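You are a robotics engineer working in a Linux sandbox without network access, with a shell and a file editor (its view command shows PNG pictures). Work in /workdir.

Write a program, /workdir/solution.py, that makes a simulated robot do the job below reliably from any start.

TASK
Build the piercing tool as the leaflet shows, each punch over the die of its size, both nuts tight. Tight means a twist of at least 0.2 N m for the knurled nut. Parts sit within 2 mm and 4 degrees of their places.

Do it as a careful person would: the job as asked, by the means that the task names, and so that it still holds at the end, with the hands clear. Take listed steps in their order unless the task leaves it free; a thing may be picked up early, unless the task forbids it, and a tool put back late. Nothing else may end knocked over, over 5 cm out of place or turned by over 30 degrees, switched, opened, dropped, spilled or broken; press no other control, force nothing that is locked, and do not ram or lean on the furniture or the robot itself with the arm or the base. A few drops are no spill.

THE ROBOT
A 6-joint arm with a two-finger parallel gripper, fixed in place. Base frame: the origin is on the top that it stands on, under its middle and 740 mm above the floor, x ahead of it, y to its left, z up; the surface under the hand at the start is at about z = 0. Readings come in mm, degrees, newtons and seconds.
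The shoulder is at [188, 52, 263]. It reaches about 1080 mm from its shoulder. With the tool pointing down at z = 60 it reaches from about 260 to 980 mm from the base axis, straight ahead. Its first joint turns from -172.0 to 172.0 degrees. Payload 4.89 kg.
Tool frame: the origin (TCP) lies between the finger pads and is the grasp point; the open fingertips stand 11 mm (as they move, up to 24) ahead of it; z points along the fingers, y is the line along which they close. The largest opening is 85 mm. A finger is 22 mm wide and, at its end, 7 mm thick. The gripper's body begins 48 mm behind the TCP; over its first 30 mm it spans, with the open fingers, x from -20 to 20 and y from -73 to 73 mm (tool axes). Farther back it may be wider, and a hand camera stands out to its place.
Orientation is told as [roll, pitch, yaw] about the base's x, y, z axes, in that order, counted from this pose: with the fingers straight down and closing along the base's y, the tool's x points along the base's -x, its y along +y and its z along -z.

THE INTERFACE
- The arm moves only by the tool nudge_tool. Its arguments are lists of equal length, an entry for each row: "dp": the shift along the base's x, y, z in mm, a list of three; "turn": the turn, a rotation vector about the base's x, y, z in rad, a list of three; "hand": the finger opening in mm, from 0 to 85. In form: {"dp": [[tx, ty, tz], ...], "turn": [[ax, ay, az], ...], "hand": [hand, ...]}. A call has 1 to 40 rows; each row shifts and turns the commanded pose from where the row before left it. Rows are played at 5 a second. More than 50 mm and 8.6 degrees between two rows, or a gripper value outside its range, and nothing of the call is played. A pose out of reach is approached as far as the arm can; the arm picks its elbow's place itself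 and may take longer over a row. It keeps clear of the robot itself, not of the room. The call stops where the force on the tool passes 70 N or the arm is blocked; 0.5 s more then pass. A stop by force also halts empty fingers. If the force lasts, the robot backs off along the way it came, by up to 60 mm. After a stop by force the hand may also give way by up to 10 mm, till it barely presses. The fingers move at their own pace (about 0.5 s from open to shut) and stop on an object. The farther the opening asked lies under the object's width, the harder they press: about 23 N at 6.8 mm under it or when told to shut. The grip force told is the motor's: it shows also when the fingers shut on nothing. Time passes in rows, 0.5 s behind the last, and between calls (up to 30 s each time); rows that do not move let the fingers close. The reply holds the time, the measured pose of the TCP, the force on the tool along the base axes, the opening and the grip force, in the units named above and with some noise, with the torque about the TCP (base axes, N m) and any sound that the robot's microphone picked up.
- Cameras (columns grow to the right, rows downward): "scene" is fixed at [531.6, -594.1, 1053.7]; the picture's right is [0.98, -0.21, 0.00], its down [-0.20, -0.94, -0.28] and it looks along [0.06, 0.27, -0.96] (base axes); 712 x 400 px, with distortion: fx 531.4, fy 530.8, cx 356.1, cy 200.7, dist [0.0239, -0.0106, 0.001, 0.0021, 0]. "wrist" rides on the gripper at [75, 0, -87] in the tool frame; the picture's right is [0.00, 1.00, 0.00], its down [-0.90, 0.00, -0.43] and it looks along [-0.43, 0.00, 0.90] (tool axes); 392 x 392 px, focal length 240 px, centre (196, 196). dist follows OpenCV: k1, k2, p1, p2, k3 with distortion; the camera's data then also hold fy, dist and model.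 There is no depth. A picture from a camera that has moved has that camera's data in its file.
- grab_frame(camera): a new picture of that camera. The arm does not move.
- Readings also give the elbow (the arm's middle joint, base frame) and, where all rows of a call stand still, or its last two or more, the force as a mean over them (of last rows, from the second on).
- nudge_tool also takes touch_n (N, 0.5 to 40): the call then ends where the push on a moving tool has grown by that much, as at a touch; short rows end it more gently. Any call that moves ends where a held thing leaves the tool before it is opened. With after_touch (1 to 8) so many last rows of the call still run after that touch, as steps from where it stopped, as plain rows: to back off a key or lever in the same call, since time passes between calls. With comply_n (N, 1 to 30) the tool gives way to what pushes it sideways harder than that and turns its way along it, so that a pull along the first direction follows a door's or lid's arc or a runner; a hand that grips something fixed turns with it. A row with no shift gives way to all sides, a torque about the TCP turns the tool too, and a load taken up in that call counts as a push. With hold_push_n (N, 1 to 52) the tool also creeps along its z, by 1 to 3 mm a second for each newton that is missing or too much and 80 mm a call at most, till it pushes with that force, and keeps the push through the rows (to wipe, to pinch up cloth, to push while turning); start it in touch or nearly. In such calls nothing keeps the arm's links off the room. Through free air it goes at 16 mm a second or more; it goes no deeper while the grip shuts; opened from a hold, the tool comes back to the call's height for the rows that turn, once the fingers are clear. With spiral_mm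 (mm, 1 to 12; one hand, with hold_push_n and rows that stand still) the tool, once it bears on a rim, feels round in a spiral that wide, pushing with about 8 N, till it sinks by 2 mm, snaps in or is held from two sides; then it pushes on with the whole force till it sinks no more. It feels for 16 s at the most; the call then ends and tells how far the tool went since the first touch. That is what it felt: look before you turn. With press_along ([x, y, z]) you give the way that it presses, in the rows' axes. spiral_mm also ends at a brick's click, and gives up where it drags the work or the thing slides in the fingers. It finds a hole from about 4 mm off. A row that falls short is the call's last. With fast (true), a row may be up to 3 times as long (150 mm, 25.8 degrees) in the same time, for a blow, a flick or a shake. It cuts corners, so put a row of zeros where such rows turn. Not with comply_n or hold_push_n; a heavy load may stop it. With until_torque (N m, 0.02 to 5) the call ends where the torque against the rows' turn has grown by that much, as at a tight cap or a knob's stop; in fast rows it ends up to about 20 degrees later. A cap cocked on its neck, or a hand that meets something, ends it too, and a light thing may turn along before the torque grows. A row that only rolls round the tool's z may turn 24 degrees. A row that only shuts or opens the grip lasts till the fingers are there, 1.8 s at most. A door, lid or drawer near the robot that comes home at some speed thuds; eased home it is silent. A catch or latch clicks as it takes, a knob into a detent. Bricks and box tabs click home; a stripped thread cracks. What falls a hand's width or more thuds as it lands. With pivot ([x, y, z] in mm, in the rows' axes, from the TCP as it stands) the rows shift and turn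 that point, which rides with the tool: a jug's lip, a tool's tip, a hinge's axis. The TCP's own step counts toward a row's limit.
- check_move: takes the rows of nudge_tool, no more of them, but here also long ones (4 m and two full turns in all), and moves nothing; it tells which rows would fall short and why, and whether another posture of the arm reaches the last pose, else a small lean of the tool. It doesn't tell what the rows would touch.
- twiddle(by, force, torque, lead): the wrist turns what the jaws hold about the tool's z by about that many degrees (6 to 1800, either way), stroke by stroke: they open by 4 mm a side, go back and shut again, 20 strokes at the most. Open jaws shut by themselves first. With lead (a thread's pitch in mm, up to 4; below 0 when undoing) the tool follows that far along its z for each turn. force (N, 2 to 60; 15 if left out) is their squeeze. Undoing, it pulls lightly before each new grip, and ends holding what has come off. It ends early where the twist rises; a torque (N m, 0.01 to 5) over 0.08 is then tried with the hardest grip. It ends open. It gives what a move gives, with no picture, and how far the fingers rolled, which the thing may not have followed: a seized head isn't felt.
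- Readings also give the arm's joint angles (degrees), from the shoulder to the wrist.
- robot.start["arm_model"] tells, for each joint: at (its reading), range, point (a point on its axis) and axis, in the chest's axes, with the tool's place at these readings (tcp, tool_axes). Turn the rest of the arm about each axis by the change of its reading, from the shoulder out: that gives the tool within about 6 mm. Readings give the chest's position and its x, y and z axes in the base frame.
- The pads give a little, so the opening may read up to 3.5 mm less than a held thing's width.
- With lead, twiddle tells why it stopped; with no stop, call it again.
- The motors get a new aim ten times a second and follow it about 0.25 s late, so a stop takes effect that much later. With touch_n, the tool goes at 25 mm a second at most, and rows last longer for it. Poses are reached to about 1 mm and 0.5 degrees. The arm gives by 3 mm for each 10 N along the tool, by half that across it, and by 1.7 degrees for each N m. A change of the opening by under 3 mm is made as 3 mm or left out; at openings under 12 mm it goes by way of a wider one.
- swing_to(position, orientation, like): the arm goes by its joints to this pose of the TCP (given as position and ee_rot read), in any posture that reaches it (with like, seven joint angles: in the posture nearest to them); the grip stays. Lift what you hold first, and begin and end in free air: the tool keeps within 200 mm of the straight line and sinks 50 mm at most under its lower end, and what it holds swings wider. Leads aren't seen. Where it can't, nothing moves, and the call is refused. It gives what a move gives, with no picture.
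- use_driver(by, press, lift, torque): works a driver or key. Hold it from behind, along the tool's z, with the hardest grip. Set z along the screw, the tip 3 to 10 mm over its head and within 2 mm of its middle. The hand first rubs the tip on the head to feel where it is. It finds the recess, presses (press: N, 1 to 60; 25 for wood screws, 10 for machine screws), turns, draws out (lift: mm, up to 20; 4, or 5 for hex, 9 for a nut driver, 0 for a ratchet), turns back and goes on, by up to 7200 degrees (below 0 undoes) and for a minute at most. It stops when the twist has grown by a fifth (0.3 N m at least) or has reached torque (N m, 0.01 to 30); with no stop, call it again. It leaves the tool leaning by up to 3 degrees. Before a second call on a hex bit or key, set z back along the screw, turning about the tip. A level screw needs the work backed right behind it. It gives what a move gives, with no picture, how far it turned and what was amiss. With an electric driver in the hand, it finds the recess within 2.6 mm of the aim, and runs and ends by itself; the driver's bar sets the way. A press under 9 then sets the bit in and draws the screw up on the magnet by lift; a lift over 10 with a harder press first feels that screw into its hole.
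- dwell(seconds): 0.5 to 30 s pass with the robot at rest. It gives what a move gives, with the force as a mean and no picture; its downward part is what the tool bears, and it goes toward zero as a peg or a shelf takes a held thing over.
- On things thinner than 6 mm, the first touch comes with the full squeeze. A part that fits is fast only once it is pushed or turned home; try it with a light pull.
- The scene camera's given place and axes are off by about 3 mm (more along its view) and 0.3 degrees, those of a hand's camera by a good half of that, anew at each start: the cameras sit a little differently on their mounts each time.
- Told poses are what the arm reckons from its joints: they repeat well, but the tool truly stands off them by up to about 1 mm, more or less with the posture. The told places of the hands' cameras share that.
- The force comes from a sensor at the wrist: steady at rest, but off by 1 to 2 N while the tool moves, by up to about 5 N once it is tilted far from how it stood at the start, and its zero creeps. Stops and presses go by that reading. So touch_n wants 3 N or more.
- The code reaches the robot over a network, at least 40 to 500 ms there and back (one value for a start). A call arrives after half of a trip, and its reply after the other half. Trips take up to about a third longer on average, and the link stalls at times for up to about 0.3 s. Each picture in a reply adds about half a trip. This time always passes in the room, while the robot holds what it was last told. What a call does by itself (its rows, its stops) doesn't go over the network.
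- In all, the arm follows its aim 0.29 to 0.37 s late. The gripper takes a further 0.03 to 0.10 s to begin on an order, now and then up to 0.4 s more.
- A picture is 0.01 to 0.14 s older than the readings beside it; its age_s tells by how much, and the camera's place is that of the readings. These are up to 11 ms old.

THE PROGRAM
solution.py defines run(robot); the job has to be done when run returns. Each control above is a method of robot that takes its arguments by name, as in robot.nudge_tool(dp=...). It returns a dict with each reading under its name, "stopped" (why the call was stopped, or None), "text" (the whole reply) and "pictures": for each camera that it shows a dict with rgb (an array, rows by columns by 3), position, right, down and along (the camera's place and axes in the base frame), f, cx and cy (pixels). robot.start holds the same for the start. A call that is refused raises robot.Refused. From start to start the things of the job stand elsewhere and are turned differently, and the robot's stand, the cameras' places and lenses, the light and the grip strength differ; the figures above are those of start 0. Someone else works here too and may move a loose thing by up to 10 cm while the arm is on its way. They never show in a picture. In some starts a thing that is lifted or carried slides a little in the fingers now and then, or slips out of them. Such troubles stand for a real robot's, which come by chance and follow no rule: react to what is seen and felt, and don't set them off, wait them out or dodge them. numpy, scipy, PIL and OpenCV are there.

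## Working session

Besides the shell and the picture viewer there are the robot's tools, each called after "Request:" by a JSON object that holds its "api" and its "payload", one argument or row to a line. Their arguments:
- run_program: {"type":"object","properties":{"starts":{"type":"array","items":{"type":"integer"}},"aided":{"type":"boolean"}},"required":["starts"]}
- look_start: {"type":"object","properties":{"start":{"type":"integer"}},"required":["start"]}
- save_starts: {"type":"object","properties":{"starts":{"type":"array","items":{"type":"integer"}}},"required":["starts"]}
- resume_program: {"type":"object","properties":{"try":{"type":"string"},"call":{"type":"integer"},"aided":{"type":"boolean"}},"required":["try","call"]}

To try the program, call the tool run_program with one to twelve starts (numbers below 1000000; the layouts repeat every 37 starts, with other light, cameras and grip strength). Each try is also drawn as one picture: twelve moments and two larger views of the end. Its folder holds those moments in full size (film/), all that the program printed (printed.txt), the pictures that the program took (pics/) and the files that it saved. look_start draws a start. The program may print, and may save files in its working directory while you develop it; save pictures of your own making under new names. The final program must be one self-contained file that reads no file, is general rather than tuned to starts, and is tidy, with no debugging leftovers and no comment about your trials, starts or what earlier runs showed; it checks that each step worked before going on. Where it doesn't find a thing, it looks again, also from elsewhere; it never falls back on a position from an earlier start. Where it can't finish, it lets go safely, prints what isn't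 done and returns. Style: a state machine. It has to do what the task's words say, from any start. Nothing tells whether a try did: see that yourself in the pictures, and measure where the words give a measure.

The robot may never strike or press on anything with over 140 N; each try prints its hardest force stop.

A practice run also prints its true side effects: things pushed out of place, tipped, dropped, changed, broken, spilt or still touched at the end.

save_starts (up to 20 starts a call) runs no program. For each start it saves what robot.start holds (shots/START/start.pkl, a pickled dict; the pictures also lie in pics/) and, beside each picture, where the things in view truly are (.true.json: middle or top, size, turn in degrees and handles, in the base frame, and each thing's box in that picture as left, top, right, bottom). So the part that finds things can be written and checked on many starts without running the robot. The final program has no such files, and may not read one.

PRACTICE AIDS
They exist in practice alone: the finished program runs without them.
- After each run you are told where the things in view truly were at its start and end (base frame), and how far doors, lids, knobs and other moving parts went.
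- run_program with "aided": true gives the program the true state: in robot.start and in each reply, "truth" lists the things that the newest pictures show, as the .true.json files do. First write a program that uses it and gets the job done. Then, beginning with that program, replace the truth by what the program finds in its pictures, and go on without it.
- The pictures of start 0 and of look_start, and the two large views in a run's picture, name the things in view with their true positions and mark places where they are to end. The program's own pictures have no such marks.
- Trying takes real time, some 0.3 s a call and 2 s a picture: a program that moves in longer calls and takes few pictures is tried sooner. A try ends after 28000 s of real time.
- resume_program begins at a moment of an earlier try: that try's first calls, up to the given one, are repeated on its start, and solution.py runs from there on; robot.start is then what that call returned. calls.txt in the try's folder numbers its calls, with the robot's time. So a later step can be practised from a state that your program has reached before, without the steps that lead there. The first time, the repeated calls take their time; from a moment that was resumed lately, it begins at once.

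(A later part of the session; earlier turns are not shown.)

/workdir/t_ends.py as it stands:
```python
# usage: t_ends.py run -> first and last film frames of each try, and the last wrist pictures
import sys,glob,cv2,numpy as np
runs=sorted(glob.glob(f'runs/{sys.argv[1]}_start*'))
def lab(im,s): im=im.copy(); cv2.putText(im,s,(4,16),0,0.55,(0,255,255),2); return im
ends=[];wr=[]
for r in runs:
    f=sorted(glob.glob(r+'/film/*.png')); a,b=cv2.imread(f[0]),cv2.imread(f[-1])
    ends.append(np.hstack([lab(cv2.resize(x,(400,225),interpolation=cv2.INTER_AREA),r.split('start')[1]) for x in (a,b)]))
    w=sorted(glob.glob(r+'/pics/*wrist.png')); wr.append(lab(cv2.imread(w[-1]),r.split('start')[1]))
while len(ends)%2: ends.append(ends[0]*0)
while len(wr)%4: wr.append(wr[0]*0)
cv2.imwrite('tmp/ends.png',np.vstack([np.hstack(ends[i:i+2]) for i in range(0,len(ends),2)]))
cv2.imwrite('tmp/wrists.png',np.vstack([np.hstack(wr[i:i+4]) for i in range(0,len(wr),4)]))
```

Request:
{"api": "run_program", "payload": {
  "starts": [207,211,212,213,214,215,216,217,218,219,220]
}}

```text
start 207: the program ran to its end; ended at 1426 s after 415 calls; force stops 0; side effects: none; picture: runs/061_start207/film.png
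truly, at the start (base frame, mm): guide pillar middle [750.0, -190.0, 48.0], turned 0.0 degrees; guide pillar middle [795.0, -190.0, 48.0], turned 0.0 degrees; small die bush middle [776.0, -462.0, 9.0], turned 0.0 degrees; medium die bush middle [526.0, -154.0, 9.0], turned -78.0 degrees; large die bush middle [436.0, -478.0, 9.0], turned 83.0 degrees; die plate middle [270.0, -248.0, 15.0], turned 0.0 degrees; stripper plate middle [270.0, -396.0, 15.0], turned 0.0 degrees; die spring middle [629.0, -400.0, 15.0], turned 167.0 degrees; die spring middle [929.0, -360.0, 15.0], turned -77.0 degrees; punch plate middle [381.0, -163.0, 25.0], turned 1.0 degrees; small punch middle [885.0, -190.0, 31.0], turned 0.0 degrees; medium punch middle [860.0, -313.0, 27.0], turned -150.0 degrees; large punch middle [630.0, -166.0, 27.0], turned 37.0 degrees; backing plate middle [270.0, -322.0, 15.0], turned 0.0 degrees; knurled nut middle [1016.0, -185.0, 9.0], turned -171.0 degrees; knurled nut middle [925.0, -441.0, 9.0], turned 51.0 degrees
truly, at the end (base frame, mm): guide pillar middle [622.0, -281.0, 48.0], turned -12.0 degrees; guide pillar middle [478.0, -280.0, 48.0], turned -34.0 degrees; die plate middle [550.0, -280.0, 27.0], turned 0.0 degrees; stripper plate middle [550.0, -280.0, 36.0], turned -1.0 degrees; punch plate middle [550.0, -280.0, 90.0], turned 0.0 degrees; backing plate middle [550.0, -280.0, 94.0], turned 0.0 degrees; knurled nut middle [596.0, -280.0, 108.0], turned 118.0 degrees; knurled nut middle [504.0, -280.0, 108.0], turned 17.0 degrees; tool bolster middle [550.0, -280.0, 11.0], turned 0.0 degrees; piercing tool leaflet middle [509.0, 54.0, 133.0], turned 9.0 degrees
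tighten: the nut is not tight yet
tighten: the nut is not tight yet
tighten: the nut is not tight yet
tighten: the nut is not tight yet
The piercing tool is built and both nuts are tight.

start 211: the program ran to its end; ended at 1014 s after 384 calls; force stops 0; side effects: none; picture: runs/061_start211/film.png
truly, at the start (base frame, mm): guide pillar middle [750.0, -240.0, 48.0], turned 0.0 degrees; guide pillar middle [795.0, -240.0, 48.0], turned 0.0 degrees; small die bush middle [682.0, -375.0, 9.0], turned 35.0 degrees; medium die bush middle [547.0, -480.0, 9.0], turned 8.0 degrees; large die bush middle [673.0, -223.0, 9.0], turned -121.0 degrees; die plate middle [268.0, -283.0, 15.0], turned -1.0 degrees; stripper plate middle [270.0, -446.0, 15.0], turned 0.0 degrees; die spring middle [612.0, -423.0, 15.0], turned 76.0 degrees; die spring middle [870.0, -439.0, 15.0], turned -67.0 degrees; punch plate middle [539.0, -202.0, 19.0], turned 12.0 degrees; small punch middle [885.0, -240.0, 31.0], turned 0.0 degrees; medium punch middle [749.0, -381.0, 27.0], turned -74.0 degrees; large punch middle [563.0, -409.0, 27.0], turned 68.0 degrees; backing plate middle [244.0, -377.0, 12.0], turned -1.0 degrees; knurled nut middle [887.0, -349.0, 9.0], turned -132.0 degrees; knurled nut middle [725.0, -334.0, 9.0], turned 12.0 degrees
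truly, at the end (base frame, mm): guide pillar middle [478.0, -330.0, 48.0], turned -34.0 degrees; guide pillar middle [622.0, -330.0, 48.0], turned -12.0 degrees; die plate middle [550.0, -330.0, 27.0], turned 0.0 degrees; stripper plate middle [550.0, -330.0, 36.0], turned 0.0 degrees; punch plate middle [550.0, -330.0, 90.0], turned 0.0 degrees; backing plate middle [551.0, -329.0, 94.0], turned 0.0 degrees; knurled nut middle [596.0, -330.0, 108.0], turned 170.0 degrees; knurled nut middle [504.0, -330.0, 108.0], turned -17.0 degrees; tool bolster middle [550.0, -330.0, 11.0], turned 0.0 degrees; piercing tool leaflet middle [482.0, -29.0, 133.0], turned 5.0 degrees
The piercing tool is built and both nuts are tight.

start 212: the program ran to its end; ended at 1076 s after 394 calls; force stops 0; side effects: none; picture: runs/061_start212/film.png
truly, at the start (base frame, mm): guide pillar middle [750.0, -240.0, 48.0], turned 0.0 degrees; guide pillar middle [795.0, -240.0, 48.0], turned 0.0 degrees; small die bush middle [692.0, -171.0, 9.0], turned -151.0 degrees; medium die bush middle [475.0, -251.0, 9.0], turned 5.0 degrees; large die bush middle [439.0, -185.0, 9.0], turned 165.0 degrees; die plate middle [270.0, -298.0, 15.0], turned 0.0 degrees; stripper plate middle [270.0, -446.0, 15.0], turned 0.0 degrees; die spring middle [814.0, -305.0, 15.0], turned 90.0 degrees; die spring middle [638.0, -429.0, 15.0], turned 144.0 degrees; punch plate middle [270.0, -224.0, 29.0], turned 0.0 degrees; small punch middle [885.0, -240.0, 31.0], turned 0.0 degrees; medium punch middle [843.0, -423.0, 27.0], turned -157.0 degrees; large punch middle [994.0, -286.0, 27.0], turned -90.0 degrees; backing plate middle [464.0, -449.0, 5.0], turned -14.0 degrees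; knurled nut middle [599.0, -243.0, 9.0], turned 86.0 degrees; knurled nut middle [941.0, -106.0, 9.0], turned 134.0 degrees
truly, at the end (base frame, mm): guide pillar middle [622.0, -330.0, 48.0], turned -13.0 degrees; guide pillar middle [478.0, -329.0, 48.0], turned -34.0 degrees; die plate middle [550.0, -330.0, 27.0], turned 0.0 degrees; stripper plate middle [550.0, -330.0, 36.0], turned -1.0 degrees; die spring middle [622.0, -331.0, 56.0], turned 74.0 degrees; punch plate middle [550.0, -330.0, 90.0], turned 0.0 degrees; backing plate middle [550.0, -329.0, 94.0], turned 0.0 degrees; knurled nut middle [596.0, -330.0, 108.0], turned 46.0 degrees; knurled nut middle [504.0, -330.0, 108.0], turned 84.0 degrees; tool bolster middle [550.0, -330.0, 11.0], turned 0.0 degrees; piercing tool leaflet middle [533.0, -20.0, 133.0], turned 2.0 degrees
tighten: the nut is not tight yet
The piercing tool is built and both nuts are tight.

start 213: the program ran to its end; ended at 931 s after 383 calls; force stops 0; side effects: none; picture: runs/061_start213/film.png
truly, at the start (base frame, mm): guide pillar middle [750.0, -240.0, 48.0], turned 0.0 degrees; guide pillar middle [795.0, -240.0, 48.0], turned 0.0 degrees; small die bush middle [922.0, -375.0, 9.0], turned -150.0 degrees; medium die bush middle [806.0, -376.0, 9.0], turned -154.0 degrees; large die bush middle [926.0, -323.0, 9.0], turned 69.0 degrees; die plate middle [270.0, -298.0, 15.0], turned 0.0 degrees; stripper plate middle [270.0, -446.0, 15.0], turned 0.0 degrees; die spring middle [702.0, -318.0, 15.0], turned 14.0 degrees; die spring middle [862.0, -413.0, 15.0], turned 154.0 degrees; punch plate middle [317.0, -188.0, 28.0], turned 165.0 degrees; small punch middle [885.0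, -240.0, 31.0], turned 0.0 degrees; medium punch middle [839.0, -478.0, 27.0], turned -48.0 degrees; large punch middle [638.0, -412.0, 27.0], turned -70.0 degrees; backing plate middle [225.0, -367.0, 15.0], turned -8.0 degrees; knurled nut middle [781.0, -433.0, 9.0], turned 117.0 degrees; knurled nut middle [865.0, -175.0, 9.0], turned 62.0 degrees
truly, at the end (base frame, mm): guide pillar middle [622.0, -330.0, 48.0], turned -12.0 degrees; guide pillar middle [478.0, -330.0, 48.0], turned -11.0 degrees; die plate middle [550.0, -330.0, 27.0], turned 0.0 degrees; stripper plate middle [550.0, -330.0, 36.0], turned 0.0 degrees; punch plate middle [549.0, -330.0, 90.0], turned 0.0 degrees; backing plate middle [549.0, -330.0, 94.0], turned 0.0 degrees; knurled nut middle [595.0, -330.0, 108.0], turned 45.0 degrees; knurled nut middle [503.0, -330.0, 108.0], turned 15.0 degrees; tool bolster middle [550.0, -330.0, 11.0], turned 0.0 degrees; piercing tool leaflet middle [492.0, -22.0, 133.0], turned 7.0 degrees
The piercing tool is built and both nuts are tight.

start 214: the program ran to its end; ended at 1152 s after 423 calls; force stops 0; side effects: none; picture: runs/061_start214/film.png
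truly, at the start (base frame, mm): guide pillar middle [750.0, -240.0, 48.0], turned 0.0 degrees; guide pillar middle [795.0, -240.0, 48.0], turned 0.0 degrees; small die bush middle [697.0, -340.0, 9.0], turned 107.0 degrees; medium die bush middle [909.0, -190.0, 9.0], turned -73.0 degrees; large die bush middle [402.0, -327.0, 9.0], turned 77.0 degrees; die plate middle [270.0, -298.0, 15.0], turned 0.0 degrees; stripper plate middle [270.0, -446.0, 15.0], turned 0.0 degrees; die spring middle [557.0, -234.0, 15.0], turned 64.0 degrees; die spring middle [560.0, -435.0, 15.0], turned 126.0 degrees; punch plate middle [285.0, -183.0, 28.0], turned -8.0 degrees; small punch middle [885.0, -240.0, 31.0], turned 0.0 degrees; medium punch middle [793.0, -472.0, 27.0], turned -130.0 degrees; large punch middle [761.0, -369.0, 27.0], turned 119.0 degrees; backing plate middle [270.0, -372.0, 15.0], turned 0.0 degrees; knurled nut middle [612.0, -174.0, 9.0], turned -70.0 degrees; knurled nut middle [630.0, -231.0, 9.0], turned -61.0 degrees
truly, at the end (base frame, mm): guide pillar middle [622.0, -330.0, 48.0], turned -13.0 degrees; guide pillar middle [478.0, -330.0, 48.0], turned -34.0 degrees; die plate middle [550.0, -330.0, 27.0], turned 0.0 degrees; stripper plate middle [550.0, -330.0, 36.0], turned 0.0 degrees; die spring middle [623.0, -331.0, 56.0], turned 63.0 degrees; punch plate middle [550.0, -331.0, 90.0], turned 0.0 degrees; backing plate middle [550.0, -330.0, 94.0], turned 0.0 degrees; knurled nut middle [504.0, -331.0, 108.0], turned -105.0 degrees; knurled nut middle [596.0, -331.0, 108.0], turned -119.0 degrees; tool bolster middle [550.0, -330.0, 11.0], turned 0.0 degrees; piercing tool leaflet middle [513.0, 7.0, 133.0], turned 3.0 degrees
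tighten: the nut is not tight yet
tighten: the nut is not tight yet
tighten: the nut is not tight yet
tighten: the nut is not tight yet
The piercing tool is built and both nuts are tight.

start 215: the program ran to its end; ended at 1626 s after 482 calls; force stops 0; side effects: none; picture: runs/061_start215/film.png
truly, at the start (base frame, mm): guide pillar middle [240.0, -350.0, 48.0], turned 90.0 degrees; guide pillar middle [240.0, -305.0, 48.0], turned 90.0 degrees; small die bush middle [389.0, -223.0, 9.0], turned -56.0 degrees; medium die bush middle [370.0, -395.0, 9.0], turned 26.0 degrees; large die bush middle [486.0, -559.0, 9.0], turned -49.0 degrees; die plate middle [307.0, -833.0, 15.0], turned 92.0 degrees; stripper plate middle [446.0, -830.0, 15.0], turned 90.0 degrees; die spring middle [150.0, -421.0, 15.0], turned -102.0 degrees; die spring middle [301.0, -181.0, 15.0], turned 48.0 degrees; punch plate middle [224.0, -830.0, 29.0], turned 90.0 degrees; small punch middle [240.0, -215.0, 31.0], turned 90.0 degrees; medium punch middle [450.0, -236.0, 27.0], turned -72.0 degrees; large punch middle [341.0, -308.0, 27.0], turned -13.0 degrees; backing plate middle [372.0, -830.0, 15.0], turned 90.0 degrees; knurled nut middle [425.0, -148.0, 9.0], turned 76.0 degrees; knurled nut middle [393.0, -308.0, 9.0], turned 31.0 degrees
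truly, at the end (base frame, mm): guide pillar middle [330.0, -622.0, 48.0], turned 90.0 degrees; guide pillar middle [331.0, -478.0, 48.0], turned 91.0 degrees; die plate middle [330.0, -550.0, 27.0], turned 90.0 degrees; stripper plate middle [330.0, -550.0, 36.0], turned 90.0 degrees; die spring middle [329.0, -622.0, 56.0], turned -84.0 degrees; die spring middle [331.0, -478.0, 56.0], turned 16.0 degrees; punch plate middle [330.0, -550.0, 90.0], turned 90.0 degrees; backing plate middle [330.0, -550.0, 94.0], turned 90.0 degrees; knurled nut middle [330.0, -504.0, 108.0], turned -1.0 degrees; knurled nut middle [330.0, -596.0, 108.0], turned 5.0 degrees; tool bolster middle [330.0, -550.0, 11.0], turned 90.0 degrees; piercing tool leaflet middle [20.0, -610.0, 133.0], turned 90.0 degrees
aim: stopped in row 6: the held thing left the tool; the commanded pose is now the measured one
pick: the fingers missed the die spring
sight: the die spring is not as it was
aim: stopped in row 1: the held thing left the tool; the commanded pose is now the measured one
tighten: the nut is not tight yet
tighten: the nut is not tight yet
tighten: the nut is not tight yet
tighten: the nut is not tight yet
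tighten: the nut is not tight yet
tighten: the nut is not tight yet
The piercing tool is built and both nuts are tight.

start 216: the program ran to its end; ended at 1487 s after 430 calls; force stops 0; side effects: none; picture: runs/061_start216/film.png
truly, at the start (base frame, mm): guide pillar middle [750.0, -190.0, 48.0], turned 0.0 degrees; guide pillar middle [795.0, -190.0, 48.0], turned 0.0 degrees; small die bush middle [735.0, -114.0, 9.0], turned -113.0 degrees; medium die bush middle [555.0, -375.0, 9.0], turned 11.0 degrees; large die bush middle [802.0, -280.0, 9.0], turned 35.0 degrees; die plate middle [273.0, -235.0, 15.0], turned 1.0 degrees; stripper plate middle [270.0, -396.0, 15.0], turned 0.0 degrees; die spring middle [974.0, -262.0, 15.0], turned 98.0 degrees; die spring middle [733.0, -382.0, 15.0], turned -91.0 degrees; punch plate middle [324.0, -145.0, 29.0], turned 9.0 degrees; small punch middle [885.0, -190.0, 31.0], turned 0.0 degrees; medium punch middle [893.0, -328.0, 27.0], turned -178.0 degrees; large punch middle [735.0, -318.0, 27.0], turned 149.0 degrees; backing plate middle [270.0, -322.0, 15.0], turned 0.0 degrees; knurled nut middle [890.0, -113.0, 9.0], turned -31.0 degrees; knurled nut middle [980.0, -330.0, 9.0], turned 23.0 degrees
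truly, at the end (base frame, mm): guide pillar middle [622.0, -280.0, 48.0], turned -13.0 degrees; guide pillar middle [478.0, -280.0, 48.0], turned -34.0 degrees; die plate middle [550.0, -280.0, 27.0], turned 0.0 degrees; stripper plate middle [550.0, -280.0, 36.0], turned 0.0 degrees; punch plate middle [550.0, -280.0, 90.0], turned 0.0 degrees; backing plate middle [550.0, -280.0, 94.0], turned 0.0 degrees; knurled nut middle [504.0, -280.0, 108.0], turned -75.0 degrees; knurled nut middle [596.0, -280.0, 108.0], turned -34.0 degrees; tool bolster middle [550.0, -280.0, 11.0], turned 0.0 degrees; piercing tool leaflet middle [544.0, 43.0, 133.0], turned 8.0 degrees
pick: the fingers missed the medium die bush
sight: the medium die bush is not as it was
tighten: the nut is not tight yet
tighten: the nut is not tight yet
tighten: the nut is not tight yet
tighten: the nut is not tight yet
The piercing tool is built and both nuts are tight.

start 217: the program ran to its end; ended at 978 s after 389 calls; force stops 0; side effects: none; picture: runs/061_start217/film.png
truly, at the start (base frame, mm): guide pillar middle [240.0, -350.0, 48.0], turned 90.0 degrees; guide pillar middle [240.0, -305.0, 48.0], turned 90.0 degrees; small die bush middle [513.0, -308.0, 9.0], turned 56.0 degrees; medium die bush middle [244.0, -657.0, 9.0], turned 112.0 degrees; large die bush middle [460.0, -295.0, 9.0], turned -131.0 degrees; die plate middle [298.0, -830.0, 15.0], turned 90.0 degrees; stripper plate middle [446.0, -830.0, 15.0], turned 90.0 degrees; die spring middle [480.0, -364.0, 15.0], turned 127.0 degrees; die spring middle [167.0, -132.0, 15.0], turned -75.0 degrees; punch plate middle [224.0, -830.0, 29.0], turned 90.0 degrees; small punch middle [240.0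, -215.0, 31.0], turned 90.0 degrees; medium punch middle [307.0, -407.0, 27.0], turned 158.0 degrees; large punch middle [246.0, -507.0, 27.0], turned -62.0 degrees; backing plate middle [466.0, -670.0, 5.0], turned -21.0 degrees; knurled nut middle [406.0, -249.0, 9.0], turned -4.0 degrees; knurled nut middle [360.0, -51.0, 9.0], turned -145.0 degrees
truly, at the end (base frame, mm): guide pillar middle [330.0, -622.0, 48.0], turned 88.0 degrees; guide pillar middle [330.0, -478.0, 48.0], turned 91.0 degrees; die plate middle [330.0, -550.0, 27.0], turned 90.0 degrees; stripper plate middle [330.0, -550.0, 36.0], turned 90.0 degrees; punch plate middle [330.0, -550.0, 90.0], turned 90.0 degrees; backing plate middle [330.0, -550.0, 94.0], turned -90.0 degrees; knurled nut middle [330.0, -596.0, 108.0], turned -58.0 degrees; knurled nut middle [330.0, -504.0, 108.0], turned 121.0 degrees; tool bolster middle [330.0, -550.0, 11.0], turned 90.0 degrees; piercing tool leaflet middle [43.0, -447.0, 133.0], turned 91.0 degrees
The piercing tool is built and both nuts are tight.

start 218: the program ran to its end; ended at 912 s after 391 calls; force stops 0; side effects: none; picture: runs/061_start218/film.png
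truly, at the start (base frame, mm): guide pillar middle [750.0, -240.0, 48.0], turned 0.0 degrees; guide pillar middle [795.0, -240.0, 48.0], turned 0.0 degrees; small die bush middle [1016.0, -280.0, 9.0], turned 17.0 degrees; medium die bush middle [584.0, -422.0, 9.0], turned 13.0 degrees; large die bush middle [642.0, -145.0, 9.0], turned -67.0 degrees; die plate middle [273.0, -309.0, 15.0], turned 1.0 degrees; stripper plate middle [270.0, -446.0, 15.0], turned 0.0 degrees; die spring middle [920.0, -390.0, 15.0], turned 52.0 degrees; die spring middle [842.0, -400.0, 15.0], turned 103.0 degrees; punch plate middle [310.0, -204.0, 29.0], turned -161.0 degrees; small punch middle [885.0, -240.0, 31.0], turned 0.0 degrees; medium punch middle [895.0, -295.0, 27.0], turned 129.0 degrees; large punch middle [892.0, -167.0, 27.0], turned 55.0 degrees; backing plate middle [479.0, -480.0, 5.0], turned 25.0 degrees; knurled nut middle [901.0, -499.0, 9.0], turned 180.0 degrees; knurled nut middle [848.0, -337.0, 9.0], turned -163.0 degrees
truly, at the end (base frame, mm): guide pillar middle [478.0, -330.0, 48.0], turned -34.0 degrees; guide pillar middle [622.0, -330.0, 48.0], turned -12.0 degrees; die plate middle [550.0, -330.0, 27.0], turned 0.0 degrees; stripper plate middle [550.0, -330.0, 36.0], turned 0.0 degrees; die spring middle [622.0, -329.0, 56.0], turned 38.0 degrees; punch plate middle [550.0, -330.0, 90.0], turned 0.0 degrees; backing plate middle [550.0, -329.0, 94.0], turned 0.0 degrees; knurled nut middle [596.0, -330.0, 108.0], turned 132.0 degrees; knurled nut middle [504.0, -330.0, 108.0], turned 165.0 degrees; tool bolster middle [550.0, -330.0, 11.0], turned 0.0 degrees; piercing tool leaflet middle [635.0, -7.0, 133.0], turned 0.0 degrees
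insert: stopped in row 5: the held thing left the tool; the commanded pose is now the measured one
The piercing tool is built and both nuts are tight.

start 219: the program ran to its end; ended at 1011 s after 457 calls; force stops 0; side effects: none; picture: runs/061_start219/film.png
truly, at the start (base frame, mm): guide pillar middle [750.0, -240.0, 48.0], turned 0.0 degrees; guide pillar middle [795.0, -240.0, 48.0], turned 0.0 degrees; small die bush middle [892.0, -191.0, 9.0], turned -150.0 degrees; medium die bush middle [641.0, -417.0, 9.0], turned 114.0 degrees; large die bush middle [863.0, -282.0, 9.0], turned 32.0 degrees; die plate middle [269.0, -296.0, 15.0], turned 0.0 degrees; stripper plate middle [270.0, -446.0, 15.0], turned 0.0 degrees; die spring middle [874.0, -465.0, 15.0], turned 67.0 degrees; die spring middle [740.0, -444.0, 15.0], turned 128.0 degrees; punch plate middle [270.0, -224.0, 29.0], turned 0.0 degrees; small punch middle [885.0, -240.0, 31.0], turned 0.0 degrees; medium punch middle [922.0, -294.0, 27.0], turned 165.0 degrees; large punch middle [752.0, -164.0, 27.0], turned 127.0 degrees; backing plate middle [270.0, -372.0, 15.0], turned 0.0 degrees; knurled nut middle [797.0, -92.0, 9.0], turned 49.0 degrees; knurled nut middle [884.0, -112.0, 9.0], turned 59.0 degrees
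truly, at the end (base frame, mm): guide pillar middle [478.0, -330.0, 48.0], turned -34.0 degrees; guide pillar middle [622.0, -330.0, 48.0], turned -12.0 degrees; die plate middle [550.0, -330.0, 27.0], turned 0.0 degrees; stripper plate middle [551.0, -330.0, 36.0], turned 0.0 degrees; punch plate middle [550.0, -330.0, 90.0], turned 0.0 degrees; backing plate middle [551.0, -330.0, 94.0], turned 0.0 degrees; knurled nut middle [596.0, -330.0, 108.0], turned -23.0 degrees; knurled nut middle [504.0, -330.0, 108.0], turned 11.0 degrees; tool bolster middle [550.0, -330.0, 11.0], turned 0.0 degrees; piercing tool leaflet middle [476.0, -48.0, 133.0], turned 12.0 degrees
aim: stopped in row 9: the held thing left the tool; the commanded pose is now the measured one
approach: the large punch is out of reach
The piercing tool is built and both nuts are tight.

start 220: the program ran to its end; ended at 1195 s after 446 calls; force stops 0; side effects: none; picture: runs/061_start220/film.png
truly, at the start (base frame, mm): guide pillar middle [240.0, -350.0, 48.0], turned 90.0 degrees; guide pillar middle [240.0, -305.0, 48.0], turned 90.0 degrees; small die bush middle [169.0, -388.0, 9.0], turned -155.0 degrees; medium die bush middle [187.0, -290.0, 9.0], turned 58.0 degrees; large die bush middle [283.0, -114.0, 9.0], turned -47.0 degrees; die plate middle [298.0, -830.0, 15.0], turned 90.0 degrees; stripper plate middle [446.0, -830.0, 15.0], turned 90.0 degrees; die spring middle [357.0, -341.0, 15.0], turned -87.0 degrees; die spring middle [293.0, -364.0, 15.0], turned 21.0 degrees; punch plate middle [150.0, -884.0, 25.0], turned -36.0 degrees; small punch middle [240.0, -215.0, 31.0], turned 90.0 degrees; medium punch middle [476.0, -143.0, 27.0],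 turned 128.0 degrees; large punch middle [364.0, -276.0, 27.0], turned -48.0 degrees; backing plate middle [461.0, -615.0, 5.0], turned -87.0 degrees; knurled nut middle [421.0, -516.0, 9.0], turned -101.0 degrees; knurled nut middle [193.0, -433.0, 9.0], turned 121.0 degrees
truly, at the end (base frame, mm): guide pillar middle [330.0, -622.0, 48.0], turned 89.0 degrees; guide pillar middle [330.0, -478.0, 48.0], turned 89.0 degrees; die plate middle [330.0, -550.0, 27.0], turned 90.0 degrees; stripper plate middle [330.0, -550.0, 36.0], turned 90.0 degrees; die spring middle [330.0, -477.0, 56.0], turned 22.0 degrees; punch plate middle [330.0, -550.0, 90.0], turned 90.0 degrees; backing plate middle [330.0, -550.0, 94.0], turned -90.0 degrees; knurled nut middle [331.0, -504.0, 108.0], turned -159.0 degrees; knurled nut middle [330.0, -596.0, 108.0], turned 112.0 degrees; tool bolster middle [330.0, -550.0, 11.0], turned 90.0 degrees; piercing tool leaflet middle [43.0, -478.0, 133.0], turned 91.0 degrees
pick: stopped in row 1: the held thing left the tool; the commanded pose is now the measured one
The piercing tool is built and both nuts are tight.
```

```bash
cd /workdir && (timeout 100 ./py t_hidden.py 061 | tail -3 & timeout 100 ./py t_ends.py 061 | tail -3; wait); md5sum solution.py tmp/v061_clean.py runs/061_start220/solution.py; grep -c "left the tool" runs/061_start*/printed.txt; grep -n "open(\|pickle\|truth\|imwrite\|TODO" solution.py; grep -n "^import\|^from" solution.py
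```

```text
7c7924a2345760950e02409275bc4d00  solution.py
7c7924a2345760950e02409275bc4d00  tmp/v061_clean.py
7c7924a2345760950e02409275bc4d00  runs/061_start220/solution.py
runs/061_start207/printed.txt:0
runs/061_start211/printed.txt:0
runs/061_start212/printed.txt:0
runs/061_start213/printed.txt:0
runs/061_start214/printed.txt:0
runs/061_start215/printed.txt:2
runs/061_start216/printed.txt:0
runs/061_start217/printed.txt:0
runs/061_start218/printed.txt:1
runs/061_start219/printed.txt:1
runs/061_start220/printed.txt:1
11:import copy
12:import re
13:from dataclasses import dataclass
14:from functools import lru_cache
15:from itertools import product, takewhile
17:import cv2
18:import numpy as np
19:from scipy.spatial.transform import Rotation
```

View /workdir/tmp/m1.png

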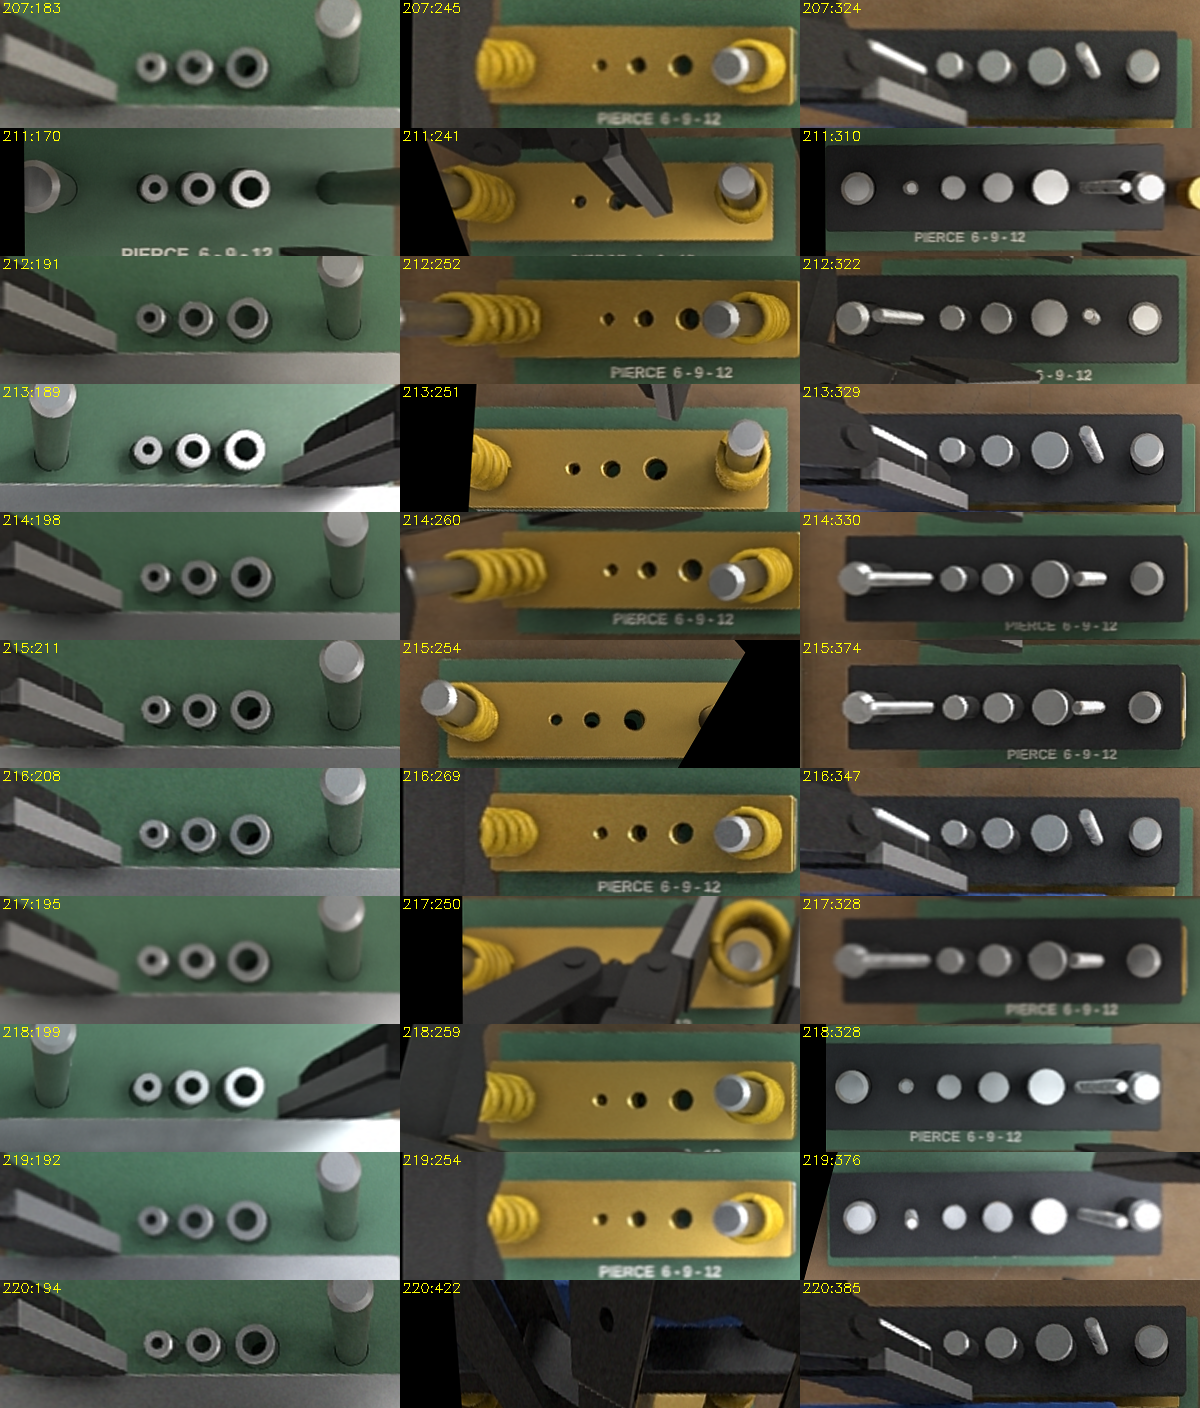

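View /workdir/tmp/ends.png

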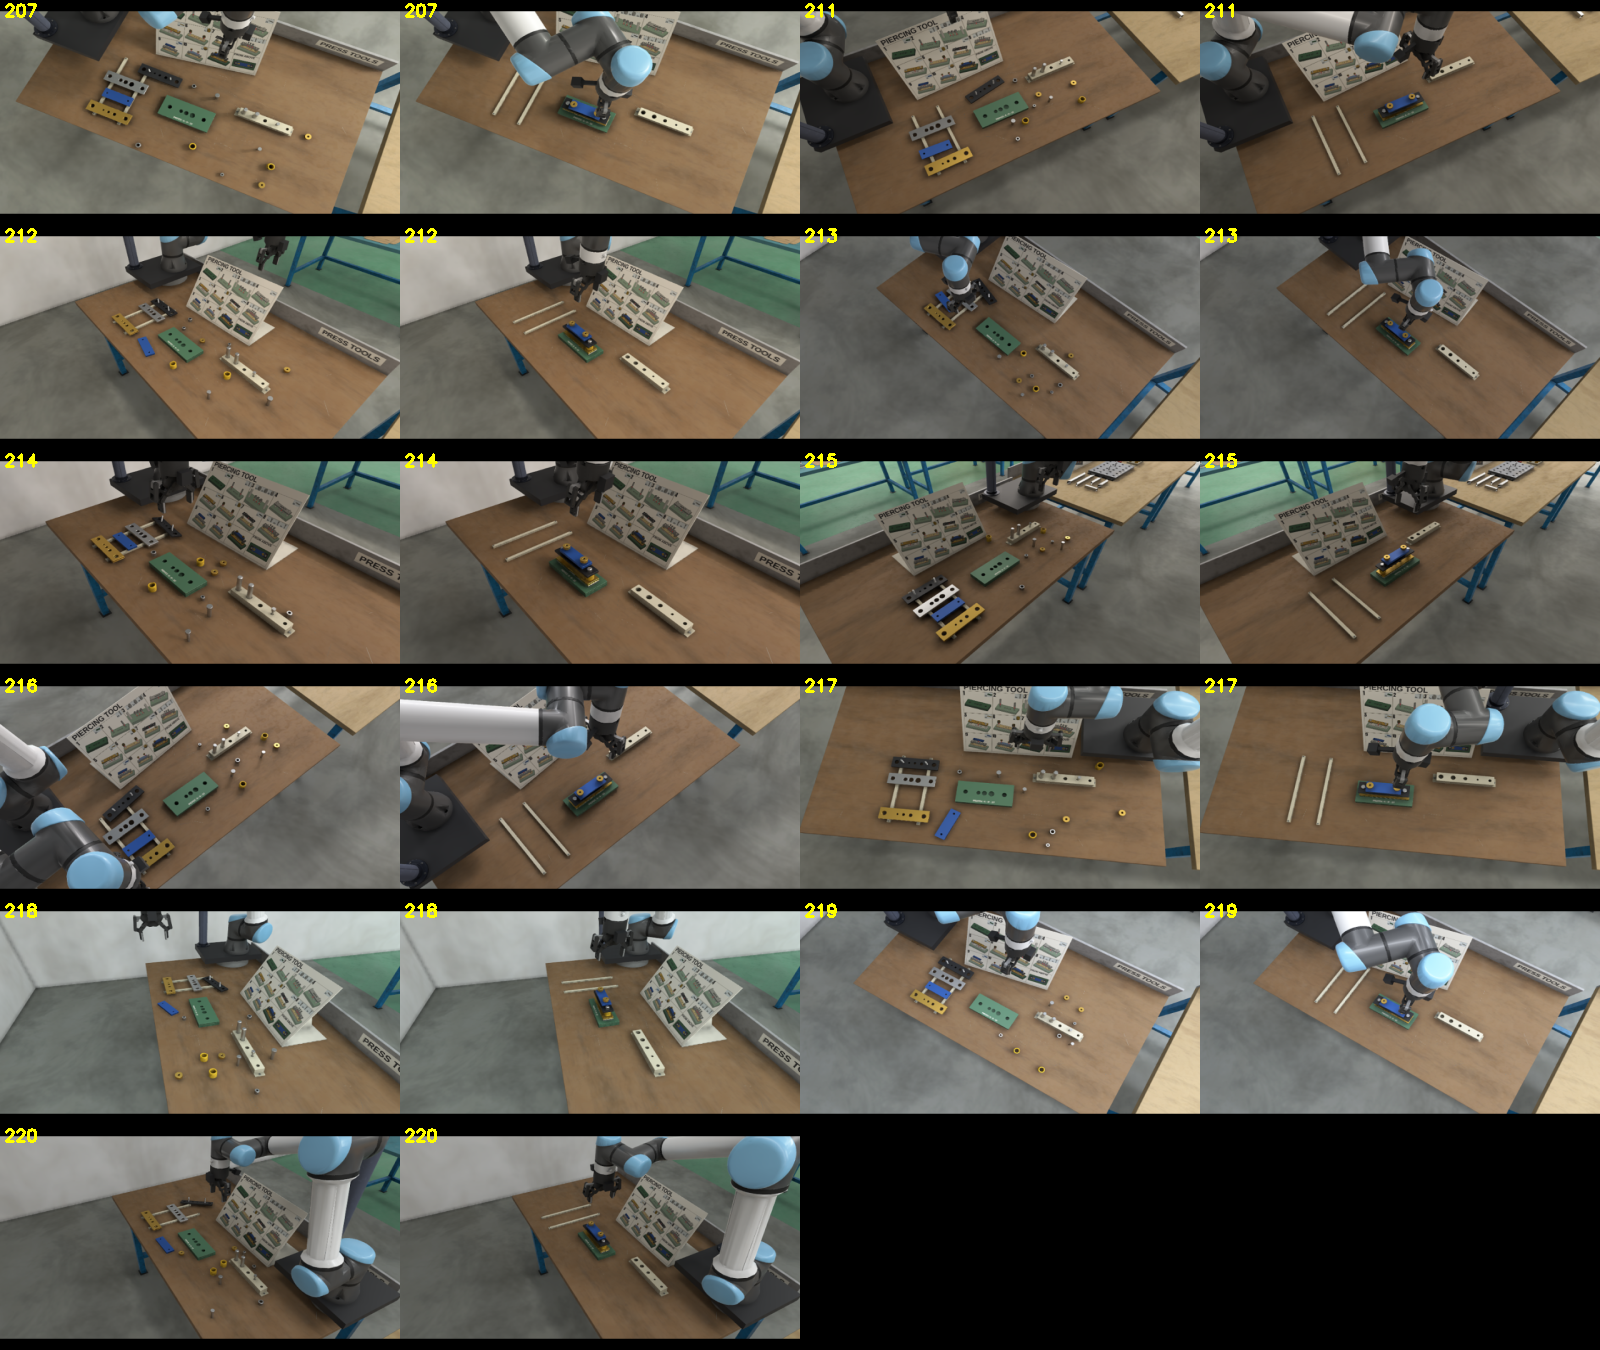

